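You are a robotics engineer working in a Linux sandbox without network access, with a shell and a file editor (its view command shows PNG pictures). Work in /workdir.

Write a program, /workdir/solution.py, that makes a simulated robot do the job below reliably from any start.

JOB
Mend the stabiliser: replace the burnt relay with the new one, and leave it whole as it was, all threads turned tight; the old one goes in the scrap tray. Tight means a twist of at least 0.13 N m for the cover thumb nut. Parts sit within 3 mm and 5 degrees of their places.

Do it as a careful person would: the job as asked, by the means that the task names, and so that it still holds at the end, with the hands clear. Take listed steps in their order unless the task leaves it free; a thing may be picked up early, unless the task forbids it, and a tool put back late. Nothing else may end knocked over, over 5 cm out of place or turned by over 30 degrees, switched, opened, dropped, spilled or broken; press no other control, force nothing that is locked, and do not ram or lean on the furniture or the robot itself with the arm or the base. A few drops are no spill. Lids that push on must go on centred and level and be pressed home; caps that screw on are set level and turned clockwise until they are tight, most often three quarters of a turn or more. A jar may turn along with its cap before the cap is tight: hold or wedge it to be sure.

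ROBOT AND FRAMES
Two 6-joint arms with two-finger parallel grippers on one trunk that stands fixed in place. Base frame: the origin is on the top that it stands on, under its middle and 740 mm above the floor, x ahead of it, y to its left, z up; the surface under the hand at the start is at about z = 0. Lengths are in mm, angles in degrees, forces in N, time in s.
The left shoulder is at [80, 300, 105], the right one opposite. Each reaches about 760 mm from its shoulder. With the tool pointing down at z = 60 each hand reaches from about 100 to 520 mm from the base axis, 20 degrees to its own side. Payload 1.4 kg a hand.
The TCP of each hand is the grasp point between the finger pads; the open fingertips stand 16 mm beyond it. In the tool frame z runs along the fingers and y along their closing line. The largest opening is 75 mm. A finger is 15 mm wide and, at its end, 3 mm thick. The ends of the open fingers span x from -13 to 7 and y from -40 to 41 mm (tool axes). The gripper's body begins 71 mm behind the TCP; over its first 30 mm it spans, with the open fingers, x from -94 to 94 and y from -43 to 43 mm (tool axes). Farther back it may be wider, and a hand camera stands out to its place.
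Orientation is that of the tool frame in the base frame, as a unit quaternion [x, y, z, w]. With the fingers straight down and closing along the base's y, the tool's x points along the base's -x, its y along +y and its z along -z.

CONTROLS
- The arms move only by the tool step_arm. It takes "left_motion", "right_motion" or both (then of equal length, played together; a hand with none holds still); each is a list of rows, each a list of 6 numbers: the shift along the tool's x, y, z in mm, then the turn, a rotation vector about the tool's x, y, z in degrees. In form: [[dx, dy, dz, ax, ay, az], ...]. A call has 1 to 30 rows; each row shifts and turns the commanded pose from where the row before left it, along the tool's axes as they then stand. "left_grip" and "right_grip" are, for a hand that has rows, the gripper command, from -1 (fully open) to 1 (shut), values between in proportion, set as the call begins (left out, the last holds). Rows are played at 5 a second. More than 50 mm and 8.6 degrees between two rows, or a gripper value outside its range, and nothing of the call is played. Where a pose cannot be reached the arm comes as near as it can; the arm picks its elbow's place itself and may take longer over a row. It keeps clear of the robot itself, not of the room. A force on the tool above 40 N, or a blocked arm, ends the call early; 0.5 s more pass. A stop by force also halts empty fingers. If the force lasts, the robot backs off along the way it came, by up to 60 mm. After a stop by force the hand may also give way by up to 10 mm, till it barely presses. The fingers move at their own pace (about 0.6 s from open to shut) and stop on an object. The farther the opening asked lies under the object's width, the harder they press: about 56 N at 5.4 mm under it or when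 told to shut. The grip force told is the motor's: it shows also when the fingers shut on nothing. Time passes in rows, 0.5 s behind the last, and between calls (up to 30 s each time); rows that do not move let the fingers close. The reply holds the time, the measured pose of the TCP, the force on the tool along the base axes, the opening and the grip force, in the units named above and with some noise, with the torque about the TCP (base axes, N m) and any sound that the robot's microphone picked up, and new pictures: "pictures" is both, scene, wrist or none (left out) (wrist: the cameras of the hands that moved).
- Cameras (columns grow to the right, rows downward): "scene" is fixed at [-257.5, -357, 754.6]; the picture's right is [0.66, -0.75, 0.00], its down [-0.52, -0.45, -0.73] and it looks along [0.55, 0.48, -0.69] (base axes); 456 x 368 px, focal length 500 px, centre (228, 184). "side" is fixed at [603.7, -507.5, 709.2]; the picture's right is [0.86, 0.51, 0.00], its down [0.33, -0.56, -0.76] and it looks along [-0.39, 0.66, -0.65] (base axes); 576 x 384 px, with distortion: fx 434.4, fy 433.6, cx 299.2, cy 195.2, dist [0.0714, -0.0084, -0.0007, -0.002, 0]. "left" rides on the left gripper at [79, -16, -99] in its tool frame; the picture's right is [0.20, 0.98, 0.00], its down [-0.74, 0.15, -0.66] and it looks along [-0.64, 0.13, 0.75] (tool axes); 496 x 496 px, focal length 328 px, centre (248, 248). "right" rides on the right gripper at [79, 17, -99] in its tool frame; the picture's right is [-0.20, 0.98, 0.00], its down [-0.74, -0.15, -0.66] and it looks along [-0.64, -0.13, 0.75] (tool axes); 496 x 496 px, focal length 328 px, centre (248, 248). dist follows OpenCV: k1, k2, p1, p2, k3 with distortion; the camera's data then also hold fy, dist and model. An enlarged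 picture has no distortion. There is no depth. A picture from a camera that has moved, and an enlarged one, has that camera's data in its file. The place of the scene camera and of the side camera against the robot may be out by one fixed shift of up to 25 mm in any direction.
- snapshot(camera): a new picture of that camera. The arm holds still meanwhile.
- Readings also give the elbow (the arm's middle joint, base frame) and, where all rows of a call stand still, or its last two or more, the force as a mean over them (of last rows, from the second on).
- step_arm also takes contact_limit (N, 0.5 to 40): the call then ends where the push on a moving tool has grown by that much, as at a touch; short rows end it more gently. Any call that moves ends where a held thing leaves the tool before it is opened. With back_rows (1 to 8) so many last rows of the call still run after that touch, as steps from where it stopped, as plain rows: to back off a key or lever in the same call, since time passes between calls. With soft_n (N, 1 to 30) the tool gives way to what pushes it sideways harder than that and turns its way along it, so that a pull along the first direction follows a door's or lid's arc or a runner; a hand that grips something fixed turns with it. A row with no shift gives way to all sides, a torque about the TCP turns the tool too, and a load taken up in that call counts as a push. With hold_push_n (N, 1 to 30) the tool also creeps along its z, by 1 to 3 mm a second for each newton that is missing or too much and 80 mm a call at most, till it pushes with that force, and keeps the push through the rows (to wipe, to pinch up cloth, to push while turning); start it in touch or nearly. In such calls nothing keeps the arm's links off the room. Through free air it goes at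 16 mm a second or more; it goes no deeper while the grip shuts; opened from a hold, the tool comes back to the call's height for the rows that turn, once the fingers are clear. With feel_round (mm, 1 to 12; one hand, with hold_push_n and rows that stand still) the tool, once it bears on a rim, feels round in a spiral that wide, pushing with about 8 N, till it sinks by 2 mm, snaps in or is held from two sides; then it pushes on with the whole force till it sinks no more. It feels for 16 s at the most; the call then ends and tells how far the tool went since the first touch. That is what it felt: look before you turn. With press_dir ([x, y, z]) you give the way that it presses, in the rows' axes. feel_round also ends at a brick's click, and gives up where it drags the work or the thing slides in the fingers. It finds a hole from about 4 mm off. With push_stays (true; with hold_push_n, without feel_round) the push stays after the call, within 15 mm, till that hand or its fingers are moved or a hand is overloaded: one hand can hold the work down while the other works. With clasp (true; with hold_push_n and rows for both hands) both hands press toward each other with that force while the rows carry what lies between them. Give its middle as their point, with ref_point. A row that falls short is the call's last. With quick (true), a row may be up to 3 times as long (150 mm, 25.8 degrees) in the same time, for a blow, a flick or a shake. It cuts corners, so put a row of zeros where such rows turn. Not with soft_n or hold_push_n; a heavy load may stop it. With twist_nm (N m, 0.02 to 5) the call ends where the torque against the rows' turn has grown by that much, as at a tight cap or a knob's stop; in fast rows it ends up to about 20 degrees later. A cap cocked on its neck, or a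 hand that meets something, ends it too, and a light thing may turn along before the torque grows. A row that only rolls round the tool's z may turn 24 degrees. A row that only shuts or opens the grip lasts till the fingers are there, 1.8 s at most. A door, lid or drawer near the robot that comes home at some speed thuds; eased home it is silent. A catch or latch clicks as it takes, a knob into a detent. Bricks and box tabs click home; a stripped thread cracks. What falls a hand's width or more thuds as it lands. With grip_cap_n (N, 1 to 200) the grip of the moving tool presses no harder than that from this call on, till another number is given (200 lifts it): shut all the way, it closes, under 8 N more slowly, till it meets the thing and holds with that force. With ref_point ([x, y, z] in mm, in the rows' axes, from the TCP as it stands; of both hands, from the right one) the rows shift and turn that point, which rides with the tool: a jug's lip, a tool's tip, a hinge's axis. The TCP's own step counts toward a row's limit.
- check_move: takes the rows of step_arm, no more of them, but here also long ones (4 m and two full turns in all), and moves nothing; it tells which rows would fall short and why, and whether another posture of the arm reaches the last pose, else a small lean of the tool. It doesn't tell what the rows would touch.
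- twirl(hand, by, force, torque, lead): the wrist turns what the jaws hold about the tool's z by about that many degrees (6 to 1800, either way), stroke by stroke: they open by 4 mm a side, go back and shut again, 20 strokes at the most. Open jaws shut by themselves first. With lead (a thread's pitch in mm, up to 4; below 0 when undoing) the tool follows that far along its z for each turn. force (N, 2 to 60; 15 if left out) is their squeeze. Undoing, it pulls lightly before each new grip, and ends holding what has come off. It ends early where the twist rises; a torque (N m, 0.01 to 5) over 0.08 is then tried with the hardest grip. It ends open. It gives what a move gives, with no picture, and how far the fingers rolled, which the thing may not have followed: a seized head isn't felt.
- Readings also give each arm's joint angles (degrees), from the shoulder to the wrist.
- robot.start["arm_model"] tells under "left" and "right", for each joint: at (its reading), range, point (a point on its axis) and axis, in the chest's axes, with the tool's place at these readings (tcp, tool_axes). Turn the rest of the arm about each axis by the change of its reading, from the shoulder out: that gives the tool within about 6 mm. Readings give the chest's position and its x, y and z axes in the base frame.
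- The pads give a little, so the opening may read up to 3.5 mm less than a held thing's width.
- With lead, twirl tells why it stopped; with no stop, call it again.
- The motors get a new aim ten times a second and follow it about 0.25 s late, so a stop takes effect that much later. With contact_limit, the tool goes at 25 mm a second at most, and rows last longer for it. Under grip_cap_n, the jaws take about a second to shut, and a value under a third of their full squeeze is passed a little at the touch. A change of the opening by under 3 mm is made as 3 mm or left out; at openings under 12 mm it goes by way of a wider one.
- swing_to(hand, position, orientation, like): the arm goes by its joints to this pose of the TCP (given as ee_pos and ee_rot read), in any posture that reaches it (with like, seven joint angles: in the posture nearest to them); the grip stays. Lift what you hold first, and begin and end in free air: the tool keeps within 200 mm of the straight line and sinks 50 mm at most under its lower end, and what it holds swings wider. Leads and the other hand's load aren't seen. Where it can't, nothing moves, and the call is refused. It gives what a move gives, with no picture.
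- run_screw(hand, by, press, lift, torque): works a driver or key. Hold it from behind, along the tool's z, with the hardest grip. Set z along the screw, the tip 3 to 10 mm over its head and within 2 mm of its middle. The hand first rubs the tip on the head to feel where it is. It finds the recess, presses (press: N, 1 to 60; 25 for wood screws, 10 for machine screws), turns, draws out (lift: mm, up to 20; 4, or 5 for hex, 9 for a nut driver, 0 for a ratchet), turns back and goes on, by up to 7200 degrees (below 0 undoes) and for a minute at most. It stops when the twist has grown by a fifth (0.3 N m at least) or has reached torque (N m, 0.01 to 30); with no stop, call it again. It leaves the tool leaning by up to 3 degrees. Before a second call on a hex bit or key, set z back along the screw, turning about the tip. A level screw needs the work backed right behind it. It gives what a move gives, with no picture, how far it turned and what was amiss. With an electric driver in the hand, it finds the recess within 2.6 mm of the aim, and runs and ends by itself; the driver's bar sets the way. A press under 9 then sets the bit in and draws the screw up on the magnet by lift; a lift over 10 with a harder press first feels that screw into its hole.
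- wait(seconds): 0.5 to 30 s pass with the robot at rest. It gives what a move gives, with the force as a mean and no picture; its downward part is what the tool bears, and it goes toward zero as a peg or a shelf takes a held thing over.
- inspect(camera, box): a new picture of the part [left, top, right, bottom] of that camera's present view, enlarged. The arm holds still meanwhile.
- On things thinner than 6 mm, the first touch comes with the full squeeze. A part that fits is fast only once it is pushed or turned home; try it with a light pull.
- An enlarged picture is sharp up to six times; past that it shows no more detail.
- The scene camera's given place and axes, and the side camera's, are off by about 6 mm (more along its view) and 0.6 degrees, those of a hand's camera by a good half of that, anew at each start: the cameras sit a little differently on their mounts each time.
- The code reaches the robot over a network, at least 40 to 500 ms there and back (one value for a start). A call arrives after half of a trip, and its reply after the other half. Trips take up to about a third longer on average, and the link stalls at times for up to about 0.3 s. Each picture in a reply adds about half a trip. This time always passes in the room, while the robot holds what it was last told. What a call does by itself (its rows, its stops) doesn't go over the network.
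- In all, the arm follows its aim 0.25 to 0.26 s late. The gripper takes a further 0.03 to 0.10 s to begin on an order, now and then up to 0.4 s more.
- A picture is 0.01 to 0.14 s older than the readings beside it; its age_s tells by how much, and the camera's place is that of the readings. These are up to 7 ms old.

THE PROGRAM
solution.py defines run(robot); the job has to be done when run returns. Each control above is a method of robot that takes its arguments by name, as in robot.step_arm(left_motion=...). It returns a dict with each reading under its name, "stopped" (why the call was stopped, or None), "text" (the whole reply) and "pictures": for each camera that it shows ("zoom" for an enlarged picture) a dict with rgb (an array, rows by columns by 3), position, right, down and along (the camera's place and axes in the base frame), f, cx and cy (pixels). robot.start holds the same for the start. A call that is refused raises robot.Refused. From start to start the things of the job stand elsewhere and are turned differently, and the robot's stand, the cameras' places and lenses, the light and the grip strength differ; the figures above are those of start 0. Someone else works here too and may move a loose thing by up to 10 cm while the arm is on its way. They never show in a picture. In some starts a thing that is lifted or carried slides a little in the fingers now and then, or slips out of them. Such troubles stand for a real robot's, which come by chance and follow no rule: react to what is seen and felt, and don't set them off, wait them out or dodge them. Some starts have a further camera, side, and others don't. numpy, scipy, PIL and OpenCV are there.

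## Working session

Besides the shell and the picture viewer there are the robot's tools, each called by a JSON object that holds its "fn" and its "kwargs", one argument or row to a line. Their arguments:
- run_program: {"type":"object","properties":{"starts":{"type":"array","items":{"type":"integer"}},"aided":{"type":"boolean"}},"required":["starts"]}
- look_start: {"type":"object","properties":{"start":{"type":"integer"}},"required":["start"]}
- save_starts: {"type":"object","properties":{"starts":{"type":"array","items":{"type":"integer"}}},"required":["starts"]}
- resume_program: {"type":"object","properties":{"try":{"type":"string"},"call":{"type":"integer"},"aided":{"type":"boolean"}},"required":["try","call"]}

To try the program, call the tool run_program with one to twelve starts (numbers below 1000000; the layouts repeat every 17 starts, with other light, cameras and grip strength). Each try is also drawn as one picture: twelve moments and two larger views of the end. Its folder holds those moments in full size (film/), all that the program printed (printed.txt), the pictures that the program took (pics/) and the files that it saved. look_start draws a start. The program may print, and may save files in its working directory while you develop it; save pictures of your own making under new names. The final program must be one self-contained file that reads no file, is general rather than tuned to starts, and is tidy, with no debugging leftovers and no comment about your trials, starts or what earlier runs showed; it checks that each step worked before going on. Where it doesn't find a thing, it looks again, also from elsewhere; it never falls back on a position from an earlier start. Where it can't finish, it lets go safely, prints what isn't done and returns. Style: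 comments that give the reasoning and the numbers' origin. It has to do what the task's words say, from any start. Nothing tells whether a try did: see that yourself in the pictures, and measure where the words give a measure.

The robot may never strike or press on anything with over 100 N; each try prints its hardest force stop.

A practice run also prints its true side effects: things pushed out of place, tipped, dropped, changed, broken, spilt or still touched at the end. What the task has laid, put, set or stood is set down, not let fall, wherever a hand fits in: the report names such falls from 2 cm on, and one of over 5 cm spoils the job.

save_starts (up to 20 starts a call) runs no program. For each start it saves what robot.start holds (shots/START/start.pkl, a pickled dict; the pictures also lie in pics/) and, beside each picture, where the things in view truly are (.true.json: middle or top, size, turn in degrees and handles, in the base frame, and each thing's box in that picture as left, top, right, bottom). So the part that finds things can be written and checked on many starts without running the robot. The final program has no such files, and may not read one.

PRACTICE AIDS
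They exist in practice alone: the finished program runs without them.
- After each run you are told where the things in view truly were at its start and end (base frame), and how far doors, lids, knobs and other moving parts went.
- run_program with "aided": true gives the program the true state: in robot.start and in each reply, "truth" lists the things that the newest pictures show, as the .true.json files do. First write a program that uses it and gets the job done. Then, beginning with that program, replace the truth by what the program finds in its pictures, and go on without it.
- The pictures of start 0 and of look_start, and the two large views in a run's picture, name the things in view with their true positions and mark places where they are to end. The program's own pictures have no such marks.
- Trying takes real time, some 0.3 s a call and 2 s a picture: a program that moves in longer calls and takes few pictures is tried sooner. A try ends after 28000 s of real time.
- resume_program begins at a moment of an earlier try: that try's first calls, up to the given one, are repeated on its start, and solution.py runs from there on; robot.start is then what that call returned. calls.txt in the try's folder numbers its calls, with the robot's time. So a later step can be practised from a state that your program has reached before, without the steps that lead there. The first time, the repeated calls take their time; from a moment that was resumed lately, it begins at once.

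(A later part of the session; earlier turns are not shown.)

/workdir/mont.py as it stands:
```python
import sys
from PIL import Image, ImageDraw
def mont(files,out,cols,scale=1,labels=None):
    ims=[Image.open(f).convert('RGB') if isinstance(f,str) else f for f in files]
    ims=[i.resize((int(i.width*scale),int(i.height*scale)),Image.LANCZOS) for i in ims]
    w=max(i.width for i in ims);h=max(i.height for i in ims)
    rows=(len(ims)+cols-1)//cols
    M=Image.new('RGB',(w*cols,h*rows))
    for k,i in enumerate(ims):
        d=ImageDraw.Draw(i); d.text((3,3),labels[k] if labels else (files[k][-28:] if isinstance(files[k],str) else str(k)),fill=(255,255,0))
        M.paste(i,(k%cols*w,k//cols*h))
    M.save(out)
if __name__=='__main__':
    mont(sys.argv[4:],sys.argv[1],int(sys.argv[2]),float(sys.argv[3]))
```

```bash
cd /workdir && cat sm.sh mk.sh dev.py; ls runs | tail -14; ./sm.sh 040 62 | tail -60
```

```text
#!/bin/bash
# sm.sh run start : short log
grep -v '^   \[' runs/$1_start$2/log.txt | grep -v 'stroke\|lower\|bear\|File\|\^\^\|^    \|leaflet\|^  S ' | cut -c1-${3:-170}
#!/bin/bash
# mk.sh 'python settings' : debug build
cd /workdir; (cat src/[a-y]_*.py src/z_dbg.py; echo "$1") > solution.py; python3 -m py_compile solution.py
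import glob,pickle,sys
from PIL import Image
from mont import mont
exec(''.join(open(f).read() for f in sorted(glob.glob('/workdir/src/[a-y]_*.py'))))
np.set_printoptions(precision=2,suppress=True,linewidth=170)
def show(view,items,sc=1,gamma=.7):
    im=(255*(np.clip(view.rgb,0,255)/255.)**gamma).astype(np.uint8)
    im[(view.hidden>0)&(cv2.erode(view.hidden,np.ones((3,3)))==0)]=(255,0,255)
    if sc!=1: im=cv2.resize(im,None,fx=sc,fy=sc,interpolation=cv2.INTER_CUBIC)
    for shape,T in items:
        loc=inv(view.T)@T
        f=edge_profiles(view,loc,shape(inv(loc)[:3,3]),8)
        if f is None: continue
        off,tr=edge_offsets(f[0],f[1],1.5)
        for uv,o,t in zip(f[4],off,tr):
            col=(0,255,0) if t>0 and abs(o)<1.2 else (255,0,0)
            cv2.circle(im,tuple(int(x) for x in ((uv+.5)*sc-.5)*16),14,col,-1,cv2.LINE_AA,4)
    return Image.fromarray(im)
def load(r): return pickle.load(open(glob.glob(f'/workdir/runs/{r}*/log.pkl')[0],'rb'))
def keepmask(view,T,edges):
    X = carry(T, edges[:, :3]);uv = view.pixel(X)
    along = view.pixel(X + 0.01 * edges[:, 3:6] @ T[:3, :3].T) - uv
    return (X[:, 2] > 20) & view.shows(uv) & (np.linalg.norm(along, axis=1) * X[:, 2] > 0.002 * view.f)
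def refine(groups,D,sig,gates=(3,3,2,2,1.5,1.5,1.2,1.2),verbose=True):
    """groups: dicts(views=[(view,shape(eye,D))],T,cov,[T0]); D: dict of params; sig: dict of prior sigmas"""
    names=list(sig);D=dict(D);D0=dict(D);n=len(names)
    for g in groups: g.setdefault('T0',g['T'].copy())
    for gate in gates:
        S=np.diag([1/sig[k]**2 for k in names]);b=S@np.array([D0[k]-D[k] for k in names]);back=[];rs=[]
        for g in groups:
            Js,Ks,os,ws=[],[],[],[]
            for v,shape in g['views']:
                loc=inv(v.T)@g['T'];eye=inv(loc)[:3,3];E=shape(eye,D)
                f=edge_profiles(v,loc,E,int(max(10,3*gate)))
                if f is None: continue
                keep=keepmask(v,loc,E);off,tr=edge_offsets(f[0],f[1],gate);K=np.zeros((len(off),n))
                for i,k in enumerate(names):
                    for h in(.01,-.01):
                        E2=shape(eye,{**D,k:D[k]+h})
                        if E2.shape==E.shape:
                            d=((v.pixel(carry(loc,E2[keep,:3]))-f[4])*f[5]).sum(1)/h
                            if abs(d).max()<200:K[:,i]=d;break
                Js.append(f[2]);Ks.append(K);os.append(off);ws.append(f[3]*tr/(1+(off/(.5*gate))**2)**2)
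            if not Js: back.append(None);continue
            J,K,o,w=map(np.concatenate,(Js,Ks,os,ws));rs.append((w@o**2,w.sum()))
            P=np.linalg.inv(g['cov']);H=J.T@(w[:,None]*J)+P;C=J.T@(w[:,None]*K);r=J.T@(w*o)-P@unscrew(inv(g['T0'])@g['T'])
            Hi=np.linalg.inv(H);S+=K.T@(w[:,None]*K)-C.T@Hi@C;b+=K.T@(w*o)-C.T@Hi@r;back.append((Hi,C,r))
        d=np.linalg.solve(S,b)
        for k,x in zip(names,d):D[k]+=x
        for g,bk in zip(groups,back):
            if bk:g['T']=g['T']@screw(bk[0]@(bk[2]-bk[1]@d));g['post']=bk[0]
    rs=np.array(rs).sum(0);sd=np.sqrt(np.diag(np.linalg.inv(S)))
    if verbose:print('rms',round(np.sqrt(rs[0]/rs[1]),3),' '.join(f'{k}={D[k]:.2f}({s:.2f})' for k,s in zip(names,sd)))
    return D
def load(r):
    L=pickle.load(open(glob.glob(f'/workdir/runs/{r}*/log.pkl')[0],'rb'))
    for i,l in enumerate(L):
        if l['jpg'] is None:l['jpg']=L[i-1]['jpg']
    return L
def asview(l):
    v=View.__new__(View);v.rgb=cv2.imdecode(l['jpg'],1).astype(np.float32);v.h,v.w=v.rgb.shape[:2];v.f=l['f'];v.c=l['c'];v.T=l['T'].copy();v.tool=l['tool']
    v.hidden=np.unpackbits(l['hidden'])[:v.h*v.w].reshape(v.h,v.w).copy();return v
def shows(r,idx=None,cols=4,sc=.9,out='v/a.png'):
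    L=load(r);ims=[];lab=[]
    for i in (idx or range(len(L))):
        l=L[i];ims.append(show(asview(l),[(lambda e:l['edges'].astype(float),l['fit'])] if 'fit' in l else []));lab.append(f"{i} {l['tag'][-50:]} {l.get('quality',0):.2f}")
    mont(ims,out,cols,sc,lab)
if __name__=='__main__' and len(sys.argv)>2: shows(sys.argv[1],[int(x) for x in sys.argv[2:]],min(4,len(sys.argv)-2),.8 if len(sys.argv)>5 else 1)
039_start49
039_start50
040_start51
040_start52
040_start54
040_start55
040_start56
040_start58
040_start60
040_start62
040_start63
040_start64
040_start65
040_start67
== 0 survey the table call 0 t 0 real 0
  found cover 9.9 [ 251.8 -109.9   83.8] -1 truth ([253.0, -90.0, 99.0], -90.0, 0)
== 1 find the parts call 77 t 118.8 real 94
  found holder 118.8 [222.3 113.5  10. ] 0 truth ([223.0, 110.0, 10.0], -90.0, 0)
  found tray 118.8 [ 239.5 -319.7    2. ] 0 truth ([238.0, -320.0, 13.0], -90.0, 0)
  found new relay 118.8 [100.1  86.6  17.5] 165 truth ([109.0, 83.0, 18.0], 164.0, 90)
== 2 undo the first nut call 98 t 141.3 real 123
  set down [ 400. -300.    0.] 0
== 3 undo the second nut call 168 t 265.1 real 263
  set down [ 450. -400.    0.] 0
== 4 take the cover off call 238 t 384.7 real 389
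  move cover left b35 [  0.   0. 146.] None
  set down [500.  450.  -45.6] 0
== 5 look inside call 279 t 436.1 real 434
   key 0.76   key -0.01   key -0.01   key 0.04 -> burnt relay 0 ([241.0, -136.0, 81.0], -90.0, 0)
== 6 pull the burnt relay call 289 t 446.5 real 443
  pull right b10 [-0.  -0.9 33.9] [-48.6 -43.4  54. ] 58.0 16
== 7 put it in the scrap tray call 339 t 531.8 real 557
  set down [ 248.  -302.3   23.7] 45
== 8 plug the new relay in call 360 t 554.7 real 583
  move new relay left b50 [ -0.  -10.   34.4] [222.8 109.9  24. ]
   key 0.82   key 0.23   key 0.28   key 0.28 -> new relay -75 ([225.0, 110.0, 40.0], -165.0, 0)
  move new relay right b10 [-0.  -0.9 33.9] None
== 9 put the cover on call 460 t 684.5 real 744
  move cover left b35 [  0.   0. 146.] None
  move cover left b35 [  0.   0. 146.] None
== 10 tighten the first nut call 521 t 753.8 real 843
  move first nut right b0 [ 0.  0. 19.] None
  tight True 0.08 0.33 19.3 8
== 11 tighten the second nut call 609 t 906.5 real 1067
  move second nut right b0 [ 0.  0. 19.] None
  found second nut 964.2 [ 288.7 -167.7  128.4] -1 truth 
Trouble: the second nut doesn't show in its place. @recover/study/confirm
  found second nut 974.5 [ 288.7 -167.6  128.4] -2 truth 
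Trouble: the second nut doesn't show in its place. @recover/study/confirm
  found second nut 983.5 [ 288.7 -167.6  128.4] -2 truth 
Trouble: the second nut doesn't show in its place. @recover/study/confirm
  found second nut 992.8 [ 288.7 -167.6  128.4] 0 truth 
Trouble: the second nut doesn't show in its place. @recover/study/confirm
NOT DONE tighten the second nut
```

```bash
cd /workdir && sed -n '/== 11/,$p' runs/040_start62/log.txt | cut -c1-200 | head -50; sed -n '/== 10/,/== 11/p' runs/040_start62/log.txt | cut -c1-200; ls runs/040_start62
```

```text
== 11 tighten the second nut call 609 t 906.5 real 1067
  move second nut right b0 [ 0.  0. 19.] None
   [185] screw_on/fetch/pick/confirm second nut 0.75 71 [-0.5 -0.7 -0.1  0.   0.  -0. ]
   lower screw_on/fetch/pick (1.5, 6) [ 0.  -0.1 -0.1] [-0.1 -0.1 -0.3] [0.7 0.6 1.5]
   [186] screw_on/fetch/pick/confirm second nut 0.76 71 [ 0.5 -0.3 -0.5  0.   0.1 -0. ]
   [187] screw_on/insert/carry_over/check_hold second nut 0.83 33 [ 0.3 -0.2 -0.5 -0.1  0.5 -0. ]
   [188] screw_on/insert/carry_over/check_hold second nut 0.74 32 [-0.9 -0.1  0.7 -0.   3.5  0. ]
   [189] screw_on/insert/confirm cover 0.91 192 [-1.4  0.4 -0.5 -0.2  0.1  0.3]
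   [190] screw_on/insert/check_hold second nut 0.8 32 [-0.  -0.1 -0.  -0.   0.1  0. ]
   [191] screw_on/insert/check_hold second nut 0.76 31 [-0.2 -0.1  0.2 -0.   0.3  0. ]
   [192] screw_on/insert/confirm cover 0.91 183 [ 1.3 -0.1 -0.5 -0.1 -0.  -0.2]
   lower screw_on/insert (8, 12, 11) [0.3 0.1 0.1] [ 1.5 -0.2  5. ] [ 0.8  1.9 12.5]
   ! 952.8 stopped in row 5 (right hand): the held thing left the tool; the commanded pose is now the measured one  screw_on/stroke/roll
   [193] screw_on/stroke/confirm cover 0.84 203 [-2.5 -0.1 -0.3 -0.1  0.  -1.9]
Trouble: the second nut isn't on its stud. @<lambda>/screw_on/w/stroke
   [195] identify scene second nut [ 292. -172.  122.] 0.97 69
  found second nut 964.2 [ 288.7 -167.7  128.4] -1 truth 
   [196] recover/study/confirm second nut 0.38 65 [ 0.3  9.5  0.6  0.1 -0.1  0.6]
Trouble: the second nut doesn't show in its place. @recover/study/confirm
   [198] identify scene second nut [ 292. -172.  122.] 0.97 69
  found second nut 974.5 [ 288.7 -167.6  128.4] -2 truth 
   [199] recover/study/confirm second nut 0.25 69 [-2.9  7.1  0.2  0.1 -0.  -0. ]
Trouble: the second nut doesn't show in its place. @recover/study/confirm
   [201] identify scene second nut [ 292. -172.  122.] 0.95 69
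  found second nut 983.5 [ 288.7 -167.6  128.4] -2 truth 
   [202] recover/study/confirm second nut 0.27 67 [-2.4  6.6  0.1  0.  -0.  -0.1]
Trouble: the second nut doesn't show in its place. @recover/study/confirm
   [204] identify scene second nut [ 292. -172.  122.] 0.92 69
  found second nut 992.8 [ 288.7 -167.6  128.4] 0 truth 
   [205] recover/study/confirm second nut 0.33 66 [-1.   8.2  0.1  0.1 -0.   0.2]
Trouble: the second nut doesn't show in its place. @recover/study/confirm
NOT DONE tighten the second nut
== 10 tighten the first nut call 521 t 753.8 real 843
  move first nut right b0 [ 0.  0. 19.] None
   [175] screw_on/fetch/pick/confirm first nut 0.73 71 [ 0.3 -0.4 -0.3  0.  -0.   0.2]
   lower screw_on/fetch/pick (1.5, 6) [ 0.1 -0.1  0.1] [-0.5 -0.3 -1. ] [ 3.  -0.1  0.9]
   [176] screw_on/fetch/pick/confirm first nut 0.82 71 [-0.6 -0.3 -0.5 -0.  -0.   0. ]
   [177] screw_on/insert/carry_over/check_hold first nut 0.82 34 [-0.1  0.2 -0.2 -0.   0.3 -0. ]
   [178] screw_on/insert/carry_over/check_hold first nut 0.86 34 [-0.6  0.1 -0.7 -0.2  1.1 -0. ]
   [179] screw_on/insert/confirm cover 0.84 85 [-0.3 -0.3 -0.2 -0.  -0.  -0.1]
   [180] screw_on/insert/check_hold first nut 0.79 34 [ 0.   0.  -0.  -0.1  0.3  0. ]
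   [181] screw_on/insert/check_hold first nut 0.83 35 [-0.6 -0.1 -0.6 -0.2  1.   0. ]
   [182] screw_on/insert/confirm cover 0.84 72 [ 0.3  0.4 -0.1 -0.  -0.  -0.2]
   lower screw_on/insert (8, 12, 11) [0.5 0.1 0. ] [ 0.6 -0.4  5.6] [1.2 5.4 4.8]
   stroke (np.float64(-116.0), np.float64(116.0), 30) [ 1.3 -2.2 -1.6] [3.3 1.8 2.9] 0.08 19.6 101 []
   stroke (np.float64(-116.0), np.float64(116.0), 30) [ 1.2 -1.6 -1. ] [3.9 3.5 3.4] 0.08 19.6 100 []
   stroke (np.float64(-116.0), np.float64(116.0), 30) [ 1.8 -2.5 -0.6] [0.7 0.  0.8] 0.07 19.6 99 []
   stroke (np.float64(-116.0), np.float64(116.0), 30) [ 1.6 -2.6 -0.3] [2.9 1.2 3.2] 0.07 19.3 100 []
   stroke (np.float64(-116.0), np.float64(116.0), 30) [ 0.8 -2.  -0.8] [2.2 2.7 4.2] 0.08 19.6 100 []
   stroke (np.float64(-116.0), np.float64(116.0), 30) [ 1.6 -2.4 -1.2] [1.8 1.1 1.9] 0.08 19.3 99 []
   stroke (np.float64(-116.0), np.float64(116.0), 30) [ 0.7 -1.5 -1. ] [2.1 1.2 1.5] 0.11 19.6 99 []
   stroke (np.float64(-116.0), np.float64(116.0), 30) [ 1.7 -2.3 -1. ] [1.1 1.8 1.7] 0.07 19.6 100 []
   stroke (np.float64(-116.0), np.float64(116.0), 30) [ 1.2 -2.  -1. ] [3.9 4.  4.2] 0.09 19.6 100 []
   ! 894.4 stopped in row 10 (right hand): the torque grew by the amount asked; the commanded pose is now the measured one  screw_on/stroke/roll
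   stroke (np.float64(-116.0), np.float64(116.0), 30) [ 3.4  0.1 -1.7] [-2.9 -4.1  0.3] -0.39 19.6 26 []
   stroke (np.float64(-60.0), np.float64(-60.0)) [-0.3 -0.7 -0.7] [2.7 3.7 1. ] -0.3 19.6 -57 []
  tight True 0.08 0.33 19.3 8
   [183] screw_on/confirm cover 0.91 93 [ 0.2 -1.1 -0.   0.1 -0.  -0.1]
   [184] screw_on first nut 0.75 71 [ 0.1 -0.1 -0.5  0.1 -0.3  0. ]
== 11 tighten the second nut call 609 t 906.5 real 1067
calls.txt
film
film.png
log.pkl
log.txt
pics
printed.txt
solution.py
states.pkl
steps.txt
```

```bash
cd /workdir && awk '$1>=609 && $1<=665' runs/040_start62/steps.txt | cut -c1-220
```

```text
610 908.8 screw_on/fetch/pick/go r n5 p[311.0, -68.1, 189.4] f[0.3, 1.9, 2.2] o38.4 q[ 48  15   0  72  85  88 -57] | right joints allow a turn about the tool's z of: [180.0, -60.0]
611 910.5 screw_on/fetch/pick/go r n5 p[406.5, -167.3, 134.0] f[-0.9, -0.2, 1.3] o38.4 q[ 27  22   0  77  78  89 -69] | right joints allow a turn about the tool's z of: [200.0, -40.0]
612 912.1 screw_on/fetch/pick/go r n5 p[455.1, -309.4, 88.6] f[-1.1, -0.3, -1.0] o38.4 q[  4  27   0  79  72  89 -81] | right joints allow a turn about the tool's z of: [210.0, -30.0]
613 913.8 screw_on/fetch/pick/go r n5 p[451.1, -401.0, 58.4] f[0.7, 0.7, 1.0] o38.4 q[ -8  30   0  82  68  89 -88] | right joints allow a turn about the tool's z of: [210.0, -20.0]
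615 914.9 screw_on/fetch/pick/move r n1 p[449.8, -400.0, 47.6] f[1.6, 0.2, 1.6] o38.4 q[ -9  30   0  84  66  89 -88] | right joints allow a turn about the tool's z of: [210.0, -20.0]
616 915.7 screw_on/fetch/pick/move r n1 p[450.1, -400.1, 30.2] f[3.2, -0.2, 1.7] o38.4 q[ -9  31   0  86  62  89 -88] | right joints allow a turn about the tool's z of: [210.0, -20.0]
617 916.6 screw_on/fetch/pick/lower r n1 p[449.0, -400.6, 26.8] f[1.1, -0.8, 1.3] o38.4 q[ -9  31   0  87  62  89 -88] | right joints allow a turn about the tool's z of: [210.0, -20.0]
618 917.5 screw_on/fetch/pick/lower r n1 p[448.7, -400.4, 24.3] f[0.1, 0.5, 2.4] o38.4 q[ -9  31   0  88  61  89 -88] | right joints allow a turn about the tool's z of: [210.0, -20.0]
619 918.3 screw_on/fetch/pick/lower r n1 p[450.1, -400.3, 20.7] f[-0.4, -0.4, 2.3] o38.4 q[ -9  32   0  88  60  89 -88] | right joints allow a turn about the tool's z of: [210.0, -20.0]
620 919.2 screw_on/fetch/pick/lower r n1 p[449.5, -400.5, 17.2] f[0.7, 0.6, 1.5] o38.4 q[ -9  32   0  88  60  89 -88] | right joints allow a turn about the tool's z of: [210.0, -20.0]
622 920.9 screw_on/fetch/pick/rest r n3 p[449.2, -400.0, 16.6] f[-1.0, 0.1, 1.6] o19.3 q[ -9  32   0  88  60  89 -88] | right joints allow a turn about the tool's z of: [210.0, -20.0]
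623 921.8 screw_on/fetch/lift/move r n1 p[447.1, -399.9, 18.3] f[1.5, 0.3, 0.1] o19.3 q[ -9  32   0  88  61  89 -88] | right joints allow a turn about the tool's z of: [210.0, -20.0]
624 922.8 screw_on/fetch/lift/move r n2 p[447.2, -400.3, 26.1] f[-4.1, 1.2, -2.3] o19.3 q[ -9  32   0  86  63  89 -88] | right joints allow a turn about the tool's z of: [210.0, -20.0]
625 923.9 screw_on/fetch/lift/move r n2 p[449.7, -399.7, 41.6] f[0.3, 0.1, -2.3] o19.3 q[ -9  30   0  85  65  89 -88] | right joints allow a turn about the tool's z of: [210.0, -20.0]
626 924.9 screw_on/fetch/lift/move r n2 p[450.1, -399.3, 56.7] f[0.2, -0.8, -1.5] o19.3 q[ -8  30   0  82  68  89 -88] | right joints allow a turn about the tool's z of: [210.0, -20.0]
627 926.8 screw_on/insert/carry_over/go r n6 p[415.6, -280.6, 112.0] f[4.7, 0.9, 1.0] o19.3 q[  9  21   0  83  75  88 -68] | right joints allow a turn about the tool's z of: [190.0, -50.0]
628 928.7 screw_on/insert/carry_over/go r n6 p[335.7, -189.4, 151.1] f[3.4, 1.2, 0.8] o19.3 q[ 27  12   0  85  83  88 -46] | right joints allow a turn about the tool's z of: [170.0, -70.0]
629 930.3 screw_on/insert/carry_over/go r n5 p[288.1, -160.1, 172.4] f[2.7, 0.9, 1.3] o19.3 q[ 36   7   0  86  86  88 -36] | right joints allow a turn about the tool's z of: [160.0, -80.0]
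632 931.7 screw_on/insert/move r n1 p[284.0, -161.3, 165.1] f[3.2, 0.9, 2.0] o19.3 q[ 36   7   0  88  86  88 -36] | right joints allow a turn about the tool's z of: [160.0, -80.0]
633 932.5 screw_on/insert/move r n1 p[285.0, -159.5, 164.2] f[0.9, 0.1, 0.7] o19.3 q[ 36   6   0  89  84  88 -36] | right joints allow a turn about the tool's z of: [160.0, -80.0]
634 933.4 screw_on/insert/move r n1 p[285.5, -160.6, 164.4] f[0.8, -0.4, -1.0] o19.3 q[ 36   6   0  89  84  88 -36] | right joints allow a turn about the tool's z of: [160.0, -80.0]
637 934.7 screw_on/insert/lower r n1 p[287.4, -159.8, 164.0] f[1.6, -0.1, 2.1] o19.3 q[ 36   6   0  89  84  88 -36] | right joints allow a turn about the tool's z of: [160.0, -80.0]
638 935.6 screw_on/insert/lower r n1 p[287.4, -160.0, 162.1] f[0.6, 0.8, 2.0] o19.3 q[ 36   6   0  89  84  88 -36] | right joints allow a turn about the tool's z of: [160.0, -80.0]
639 936.4 screw_on/insert/lower r n1 p[287.4, -159.8, 158.8] f[1.1, 1.5, 0.4] o19.3 q[ 36   6   0  90  83  88 -36] | right joints allow a turn about the tool's z of: [160.0, -80.0]
640 937.3 screw_on/insert/lower r n1 p[287.7, -160.5, 156.1] f[1.2, 1.3, 1.6] o19.3 q[ 36   6   0  91  82  88 -36] | right joints allow a turn about the tool's z of: [160.0, -80.0]
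641 938.1 screw_on/insert/lower r n1 p[287.7, -160.4, 153.1] f[1.3, 1.5, 2.0] o19.3 q[ 36   6   0  92  82  88 -36] | right joints allow a turn about the tool's z of: [160.0, -80.0]
642 939.0 screw_on/insert/lower r n1 p[287.3, -160.2, 150.7] f[3.3, 2.6, 3.4] o19.3 q[ 36   6   0  92  81  88 -36] | right joints allow a turn about the tool's z of: [160.0, -80.0]
643 939.8 screw_on/insert/lower r n1 p[287.3, -160.3, 150.6] f[2.3, 3.0, 5.7] o19.3 q[ 36   6   0  92  81  88 -36] | right joints allow a turn about the tool's z of: [160.0, -80.0]
644 940.7 screw_on/insert/lower r n1 p[287.2, -160.3, 150.4] f[2.4, 3.4, 7.5] o19.3 q[ 36   5   0  93  80  88 -37] | right joints allow a turn about the tool's z of: [160.0, -80.0]
645 941.5 screw_on/insert/lower r n1 p[287.2, -160.3, 150.2] f[1.3, 2.0, 8.1] o19.3 q[ 36   5   0  93  80  88 -37] | right joints allow a turn about the tool's z of: [160.0, -80.0]
646 942.4 screw_on/insert/lower r n1 p[287.0, -160.6, 149.7] f[-2.5, -1.0, 6.8] o19.3 q[ 36   5   0  93  80  88 -36] | right joints allow a turn about the tool's z of: [160.0, -80.0]
647 943.2 screw_on/insert/lower r n1 p[287.1, -160.6, 149.6] f[-2.3, -0.6, 9.3] o19.3 q[ 36   5   0  93  80  88 -36] | right joints allow a turn about the tool's z of: [160.0, -80.0]
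648 944.0 screw_on/insert/lower r n1 p[287.1, -160.5, 149.4] f[-3.1, 0.0, 10.5] o19.3 q[ 36   6   0  93  80  88 -36] | right joints allow a turn about the tool's z of: [160.0, -80.0]
649 944.9 screw_on/insert/lower r n1 p[288.8, -160.4, 144.5] f[0.8, 1.9, 12.5] o19.3 q[ 36   6   0  93  80  88 -36] | right joints allow a turn about the tool's z of: [160.0, -80.0]
650 946.3 screw_on/let_go/rest r n3 p[287.5, -160.3, 137.8] f[1.4, 2.1, 7.6] o38.4 q[ 36   8   0  94  80  88 -36] | right joints allow a turn about the tool's z of: [160.0, -80.0]
651 948.2 screw_on/stroke/roll r n6 p[297.3, -169.2, 137.9] f[1.1, -1.2, 7.1] o38.1 q[  38   -4    0  105   80   91 -113] | right joints allow a turn about the tool's z of: [240.0, 0.0]
652 949.0 screw_on/stroke/move r n1 p[288.0, -159.6, 137.7] f[2.7, -1.9, 2.1] o38.4 q[  39   -4    0  106   79   88 -110] | right joints allow a turn about the tool's z of: [240.0, 0.0]
653 949.9 screw_on/stroke/move r n1 p[281.7, -153.2, 138.0] f[1.0, -2.1, -1.5] o38.4 q[  40   -4    0  106   79   87 -109] | right joints allow a turn about the tool's z of: [240.0, 0.0]
654 952.8 screw_on/stroke/roll r n12 p[267.5, -150.3, 143.5] f[-0.6, 0.0, -0.5] o0.0 q[ 40   1   0  98  82  83 -69] | right joints allow a turn about the tool's z of: [200.0, -40.0] / stopped in row 5 (right hand): the h
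655 954.0 screw_on/stroke/rest r n2 p[266.6, -149.1, 143.7] f[1.5, 1.1, 2.0] o38.1 q[ 40   1   0  98  82  83 -69] | right joints allow a turn about the tool's z of: [200.0, -40.0]
657 955.6 recover/retreat/rest l n3 p[239.8, 358.4, 229.2] f[0.0, -0.7, 0.7] o74.8 q[-18 -22   0  98  83  89  -1] | left joints allow a turn about the tool's z of: [130.0, -130.0]
658 957.0 recover/retreat/rest r n3 p[266.8, -149.5, 143.7] f[0.1, 0.0, -0.2] o47.9 q[ 40   1   0  98  82  83 -69] | right joints allow a turn about the tool's z of: [200.0, -40.0]
659 958.5 recover/retreat/lift/move r n4 p[268.0, -149.5, 179.2] f[1.8, 2.3, 0.5] o47.9 q[ 40  -2   0  93  86  83 -69] | right joints allow a turn about the tool's z of: [200.0, -40.0]
660 961.3 recover/retreat/park_both/park/go r n11 p[275.2, -281.0, 212.8] f[1.4, 1.0, 1.1] o47.9 q[  8 -13   0  95  84  86 -33] | right joints allow a turn about the tool's z of: [170.0, -90.0]
661 964.2 recover/retreat/park_both/park/go r n11 p[243.3, -358.4, 230.7] f[1.5, 0.0, 1.7] o47.9 q[-18 -22   0  97  83  89  -1] | right joints allow a turn about the tool's z of: [130.0, -130.0]
664 966.0 recover/study/visit/go/rest r n1 p[243.0, -358.7, 230.3] f[0.9, 0.2, 1.9] o75.0 q[-18 -22   0  98  82  89  -1] | right joints allow a turn about the tool's z of: [130.0, -130.0]
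665 967.5 recover/study/visit/go r n4 p[264.9, -264.6, 226.2] f[-0.1, -1.7, 1.8] o75.0 q[ -5 -21   0 100  79  72   5] | right joints allow a turn about the tool's z of: [120.0, -130.0]
```

```bash
cd /workdir && cut -c1-170 runs/040_start64/log.txt | grep -v 'stroke\|bear' | sed -n '/== 1 /,/== 2 /p;/== 4/,$p' | head -90
```

```text
== 1 find the parts call 75 t 115.0 real 90
   [49] identify scene holder [172. 260.   0.] 0.97 104
  found holder 115.0 [176.4 264.3  10. ] 0 truth ([173.0, 260.0, 10.0], -90.0, 0)
   [58] identify scene tray [ 240. -212.    0.] 0.62 47
  found tray 115.0 [ 194.4 -164.5    2. ] -90 truth ([188.0, -170.0, 13.0], -90.0, 0)
   [74] identify scene new relay [308. 268.   0.] 0.69 38
  found new relay 115.0 [299.7 247.6  17.5] -103 truth ([284.0, 257.0, 18.0], -14.0, 90)
   [75] find_parts/study/confirm holder 0.94 104 [-4.2 -4.6 -0.3 -0.1 -0.1  0.1]
   [84] identify right tray [ 194.4 -164.5    0. ] 0.89 119
   [85] find_parts/study/confirm tray 0.78 119 [ 0.2  0.2 -0.7 -0.1 -0.1 -0.2]
   [101] identify left new relay [299.7 247.6  -0. ] 0.42 133
   [102] find_parts/study/confirm new relay 0.28 151 [  0.7  -0.1 -14.5  -0.2   1.3   0. ]
Trouble: the new relay doesn't show in its place. @find_parts/study/confirm
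   [118] identify scene new relay [308. 268.   0.] 0.69 36
  found new relay 138.5 [299.6 246.9  17.5] -101 truth ([284.0, 257.0, 18.0], -14.0, 90)
   [134] identify left new relay [299.6 246.9  -0. ] 0.41 127
   [135] recover/study/confirm new relay 0.36 151 [ -0.1  -0.1 -12.8  -0.    2.9   0. ]
Trouble: the new relay doesn't show in its place. @recover/study/confirm
   [151] identify scene new relay [308. 268.   0.] 0.86 97
  found new relay 147.2 [294.8 257.1  17.5] -14 truth ([284.0, 257.0, 18.0], -14.0, 90)
   [167] identify left new relay [294.8 257.1  -0. ] 0.75 170
   [168] recover/study/confirm new relay 0.79 170 [-0.  -0.  -0.1 -0.3  0.  -0. ]
   [169] find_parts/study/confirm holder 0.95 104 [ 1.1  1.4 -0.2 -0.1  0.   0.4]
   [178] identify right tray [ 187.9 -168.4    0. ] 0.99 113
   [179] find_parts/study/confirm tray 0.76 113 [-0.2 -0.1  0.   0.2  0.1 -0.2]
   [195] identify left new relay [293.5 255.1  -0. ] 0.77 186
   [196] find_parts/study/confirm new relay 0.82 187 [-0.   1.3  0.  -0.5 -0.   0.1]
== 2 undo the first nut call 121 t 165.9 real 147
== 4 take the cover off call 260 t 401.9 real 393
  move cover right b35 [  0.   0. 146.] None
   [207] take_cover_off/fetch/pick/confirm cover 0.74 127 [-0.8 -1.9  1.1  0.2  0.   0.1]
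   lower take_cover_off/fetch/pick (1.5, 6) [-0.2  0.   0. ] [-0.3 -0.6 -0.2] [0.9 2.9 1.9]
   [208] take_cover_off/fetch/pick/confirm cover 0.73 116 [-0.2  1.5  0.   0.2 -0.   0.2]
   ! 427.9 stopped in row 3 (right hand): the held thing left the tool; the commanded pose is now the measured one  take_cover_off/fetch/lift/move
Trouble: the cover slipped out of the fingers. @take_cover_off/fetch/lift/move/follow/trace/play
   [217] identify scene cover [184.  92.  94.] 0.39 214
   [226] identify side cover [224. -72.   0.] 0.4 183
   [235] identify side cover [ 512. -640.    0.] 0.43 212
   [244] identify side cover [ 304. -640.    0.] 0.38 204
   [253] identify right cover [220. 128.  46.] 0.29 241
   [262] identify left cover [248.  68.  46.] 0.39 253
   [271] identify left cover [272. -12.   0.] 0.34 212
   [280] identify left cover [368.  28.   0.] 0.27 240
   [289] identify right cover [248. 124.  46.] 0.43 140
   [298] identify left cover [360.  60.   0.] 0.14 102
   [307] identify left cover [184. -20.  46.] 0.29 144
   [316] identify right cover [ 100. -640.    0.] 0.25 159
Trouble: the cover can't be found. @recover/w/find
== 5 look inside call 360 t 532.5 real 506
   [317] look_inside/study/confirm chassis 0.58 179 [ 0.8  0.3  0.6  0.   0.1 -0.4]
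   [318] look_inside/<genexpr> chassis 0.54 178 [ 0.2  0.1  0.4  0.  -0.  -0. ]
   [319] look_inside/<genexpr> chassis 0.62 157 [-0.2 -0.2  0.4 -0.   0.  -0. ]
   [320] look_inside/read_key/study/confirm burnt relay 0.0 0 [ 0.  0.  0.  0.  0. -0.]
   key -0.27   key 0.12   key 0.12   key 0.09   [321] look_inside/read_key/study/confirm burnt relay 0.0 0 [ 0.  0.  0.  0.  0. -0.]
   key -0.27   key 0.12   key 0.12   key 0.09   [322] look_inside/read_key/study/confirm burnt relay 0.0 0 [ 0.  0.  0.  0.  0. -0.]
   key -0.27   key 0.12   key 0.12   key 0.09Trouble: the key of the burnt relay can't be made out. @look_inside/w/read_key
   [323] look_inside/study/confirm chassis 0.61 161 [-0.3 -0.3  0.2 -0.  -0.1 -0. ]
   [324] look_inside/<genexpr> chassis 0.65 161 [-0.  -0.1  0.2 -0.  -0.  -0. ]
   [325] look_inside/<genexpr> chassis 0.48 207 [-0.1 -0.   0.3  0.   0.   0. ]
   [326] look_inside/read_key/study/confirm burnt relay 0.0 0 [-0.  0.  0.  0.  0.  0.]
   key -0.27   key 0.12   key 0.12   key 0.09   [327] look_inside/read_key/study/confirm burnt relay 0.0 0 [-0.  0.  0.  0.  0.  0.]
   key -0.27   key 0.12   key 0.12   key 0.09   [328] look_inside/read_key/study/confirm burnt relay 0.0 0 [-0.  0.  0.  0.  0.  0.]
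   key -0.27   key 0.12   key 0.13   key 0.09Trouble: the key of the burnt relay can't be made out. @look_inside/w/read_key
   [329] look_inside/study/confirm chassis 0.63 161 [ 0.  -0.   0.2 -0.  -0.1 -0. ]
   [330] look_inside/<genexpr> chassis 0.63 161 [-0.  -0.   0.2 -0.  -0.   0. ]
   [331] look_inside/<genexpr> chassis 0.49 207 [-0.1 -0.1  0.3  0.   0.   0. ]
   [332] look_inside/read_key/study/confirm burnt relay 0.0 0 [-0.  0.  0.  0.  0.  0.]
   key -0.27   key 0.12   key 0.13   key 0.09   [333] look_inside/read_key/study/confirm burnt relay 0.0 0 [-0.  0.  0.  0.  0.  0.]
   key -0.27   key 0.12   key 0.12   key 0.09   [334] look_inside/read_key/study/confirm burnt relay 0.0 0 [-0.  0.  0.  0.  0.  0.]
   key -0.27   key 0.12   key 0.12   key 0.09Trouble: the key of the burnt relay can't be made out. @look_inside/w/read_key
   [335] look_inside/study/confirm chassis 0.6 161 [ 0.  -0.   0.2 -0.  -0.   0. ]
   [336] look_inside/<genexpr> chassis 0.61 161 [ 0.  -0.   0.2 -0.  -0.   0. ]
   [337] look_inside/<genexpr> chassis 0.5 207 [-0.1 -0.1  0.3  0.   0.   0. ]
   [338] look_inside/read_key/study/confirm burnt relay 0.0 0 [ 0.  0.  0.  0.  0. -0.]
   key -0.27   key 0.12   key 0.13   key 0.09   [339] look_inside/read_key/study/confirm burnt relay 0.0 0 [ 0.  0.  0.  0.  0. -0.]
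   key -0.27   key 0.12   key 0.12   key 0.09   [340] look_inside/read_key/study/confirm burnt relay 0.0 0 [ 0.  0.  0.  0.  0. -0.]
   key -0.27   key 0.12   key 0.13   key 0.09Trouble: the key of the burnt relay can't be made out. @look_inside/w/read_key
   [341] look_inside/study/confirm chassis 0.59 161 [-0.  -0.   0.1 -0.  -0.1 -0. ]
   [342] look_inside/<genexpr> chassis 0.62 161 [ 0.   0.   0.2 -0.  -0.   0. ]
   [343] look_inside/<genexpr> chassis 0.49 207 [-0.1 -0.1  0.2  0.   0.   0. ]
   [344] look_inside/read_key/study/confirm burnt relay 0.0 0 [ 0.  0.  0.  0.  0. -0.]
   key -0.27   key 0.12   key 0.12   key 0.09   [345] look_inside/read_key/study/confirm burnt relay 0.0 0 [ 0.  0.  0.  0.  0. -0.]
   key -0.27   key 0.12   key 0.13   key 0.09   [346] look_inside/read_key/study/confirm burnt relay 0.0 0 [ 0.  0.  0.  0.  0. -0.]
   key -0.27   key 0.12   key 0.13   key 0.09Trouble: the key of the burnt relay can't be made out. @look_inside/w/read_key
NOT DONE look inside
```

View /workdir/runs/040_start64/film.png

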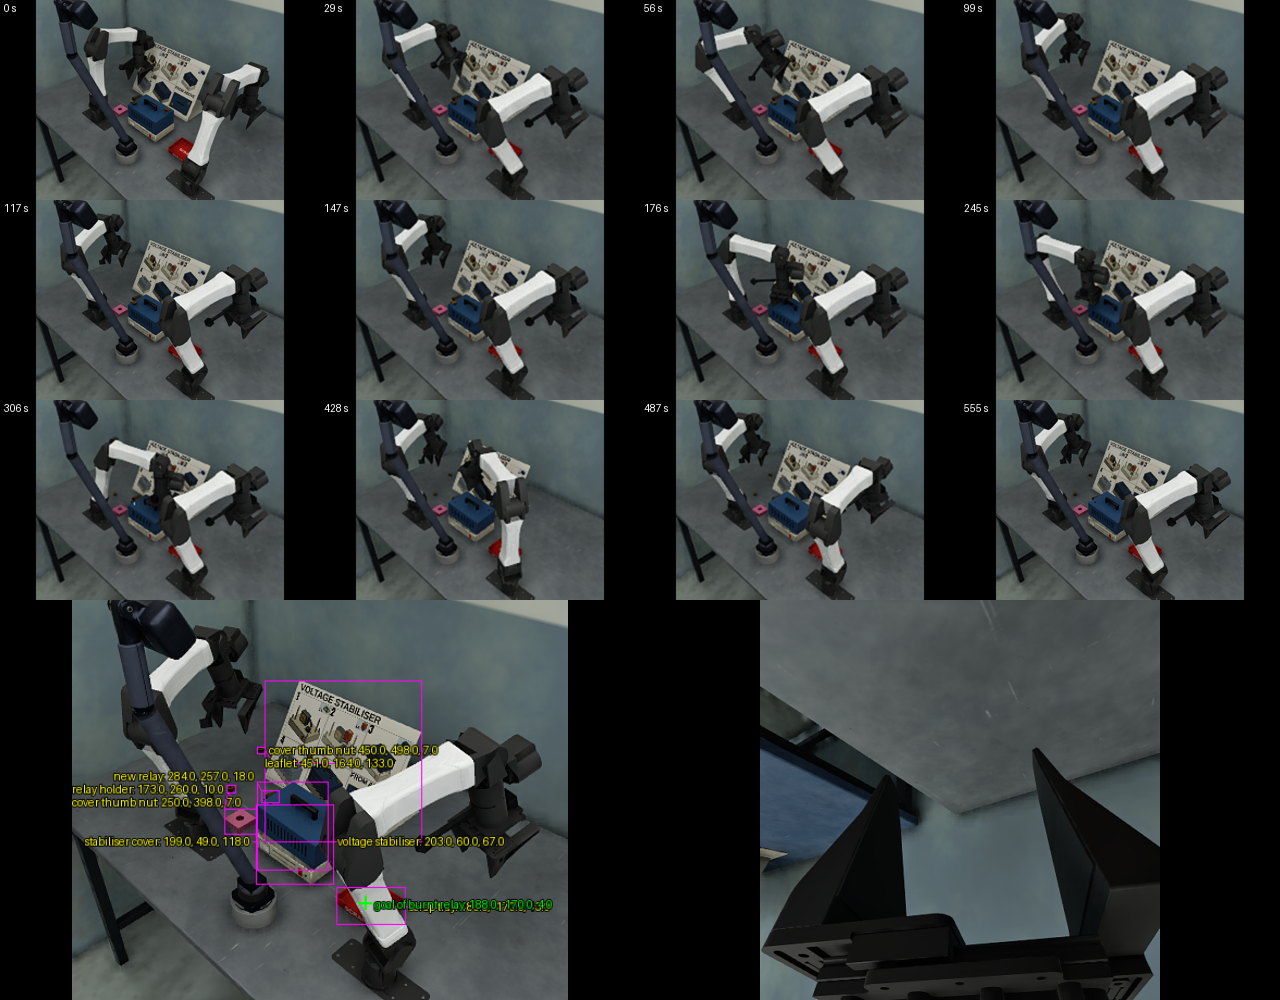

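```bash
cd /workdir && awk '$2>=420 && $2<=433' runs/040_start64/steps.txt | cut -c1-150; python3 dev.py 040_start64 208 253 262 289
```

```text
273 420.0 take_cover_off/fetch/pick/lower r n1 p[214.8, 47.2, 146.5] f[3.7, 4.2, 3.1] o37.9 q[ 62   6   0  97  49  73 -26] | right joints allow a turn
274 420.8 take_cover_off/fetch/pick/lower r n1 p[215.0, 46.4, 143.1] f[0.9, 2.9, 1.9] o37.9 q[ 62   6   0  97  48  73 -26] | right joints allow a turn
276 422.5 take_cover_off/fetch/pick/rest r n3 p[214.6, 46.6, 143.1] f[2.1, 1.5, 0.1] o13.9 q[ 62   6   0  97  48  73 -26] | right joints allow a turn 
277 423.3 take_cover_off/fetch/lift/move r n1 p[214.5, 46.1, 143.3] f[-1.5, -2.8, -5.6] o13.9 q[ 62   6   0  97  49  73 -26] | right joints allow a tu
278 424.3 take_cover_off/fetch/lift/move r n2 p[215.2, 45.8, 157.0] f[-2.0, -1.6, -7.9] o13.9 q[ 61   6   0  94  52  73 -26] | right joints allow a tu
279 425.3 take_cover_off/fetch/lift/move r n2 p[214.1, 43.9, 166.5] f[-1.8, -2.6, -8.7] o13.9 q[ 61   6   0  91  55  73 -26] | right joints allow a tu
280 426.3 take_cover_off/fetch/lift/move r n2 p[211.1, 39.3, 181.9] f[-1.3, -2.8, -6.6] o13.9 q[ 61   6   0  88  59  73 -26] | right joints allow a tu
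281 427.9 take_cover_off/fetch/lift/move r n3 p[218.9, 53.3, 217.2] f[0.2, -0.8, 0.2] o0.0 q[ 61   6   0  81  60  73 -26] | right joints allow a turn 
282 429.1 recover/retreat/rest l n3 p[239.7, 362.0, 232.9] f[-0.5, 0.6, -1.1] o48.3 q[-17 -24   0  98  82  93  -1] | left joints allow a turn about th
283 430.7 recover/retreat/lift/move r n5 p[218.9, 51.7, 258.3] f[-2.5, -3.6, -4.6] o0.0 q[ 61   9   0  68  70  73 -26] | right joints allow a turn abo
284 432.3 recover/retreat/park_both/park/go r n5 p[305.4, -75.7, 253.5] f[2.6, 2.9, 4.1] o0.0 q[ 39   2   0  75  74  78 -19] | right joints allow a tu
```

View /workdir/v/a.png

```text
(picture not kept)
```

```bash
cd /workdir && ./sm.sh 040 67 200| sed -n '/== 0/,/== 2/p;/== 6/,$p'
```

```text
== 0 survey the table call 0 t 0 real 0
  found cover 10.9 [249.1 -95.   83.8] 0 truth ([253.0, -90.0, 99.0], -90.0, 0)
== 1 find the parts call 75 t 126.6 real 98
  found holder 126.6 [109.  119.7  10. ] 3 truth ([107.0, 120.0, 10.0], -87.0, 0)
  found tray 126.6 [ 243.3 -328.6    2. ] 1 truth ([238.0, -320.0, 13.0], -90.0, 0)
  found new relay 126.6 [ 84.1 169.4  17.5] -179 truth ([94.0, 168.0, 18.0], 178.0, 90)
== 2 undo the first nut call 94 t 149.5 real 126
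== 6 pull the burnt relay call 290 t 473.1 real 460
  pull right b10 [-0.  -0.9 33.9] [-48.9 -52.1  54. ] 57.0 15
  pull right b30 [-2.5  0.  33.3] [  8.4  17.5 111.4] 48.0 17
== 7 put it in the scrap tray call 375 t 610.9 real 633
  set down [ 246.4 -306.    21.6] 60
== 8 plug the new relay in call 394 t 633.2 real 667
  move new relay right b90 [ -0. -22.  26.] [  94.8 -114.3   17.5]
Trouble: the new relay was in the fingers' way. @plug/fetch/pick
  found new relay 692.8 [ 84.1 169.4  17.5] -179 truth ([94.0, 168.0, 18.0], 178.0, 90)
  move new relay right b90 [ -0. -22.  26.] [ 213.2 -492.4   17.5]
  move new relay right b80 [ -0.  -21.7  29.8] [  94.8 -114.3   17.5]
Trouble: the new relay was in the fingers' way. @plug/fetch/pick
  found new relay 792.4 [ 84.  169.5  17.5] -179 truth ([94.0, 168.0, 18.0], 178.0, 90)
  move new relay right b80 [ -0.  -21.7  29.8] [115.  -97.4  17.5]
  move new relay right b100 [ -0.  -21.7  22.2] [  94.8 -114.3   17.5]
NOT DONE plug the new relay in
```

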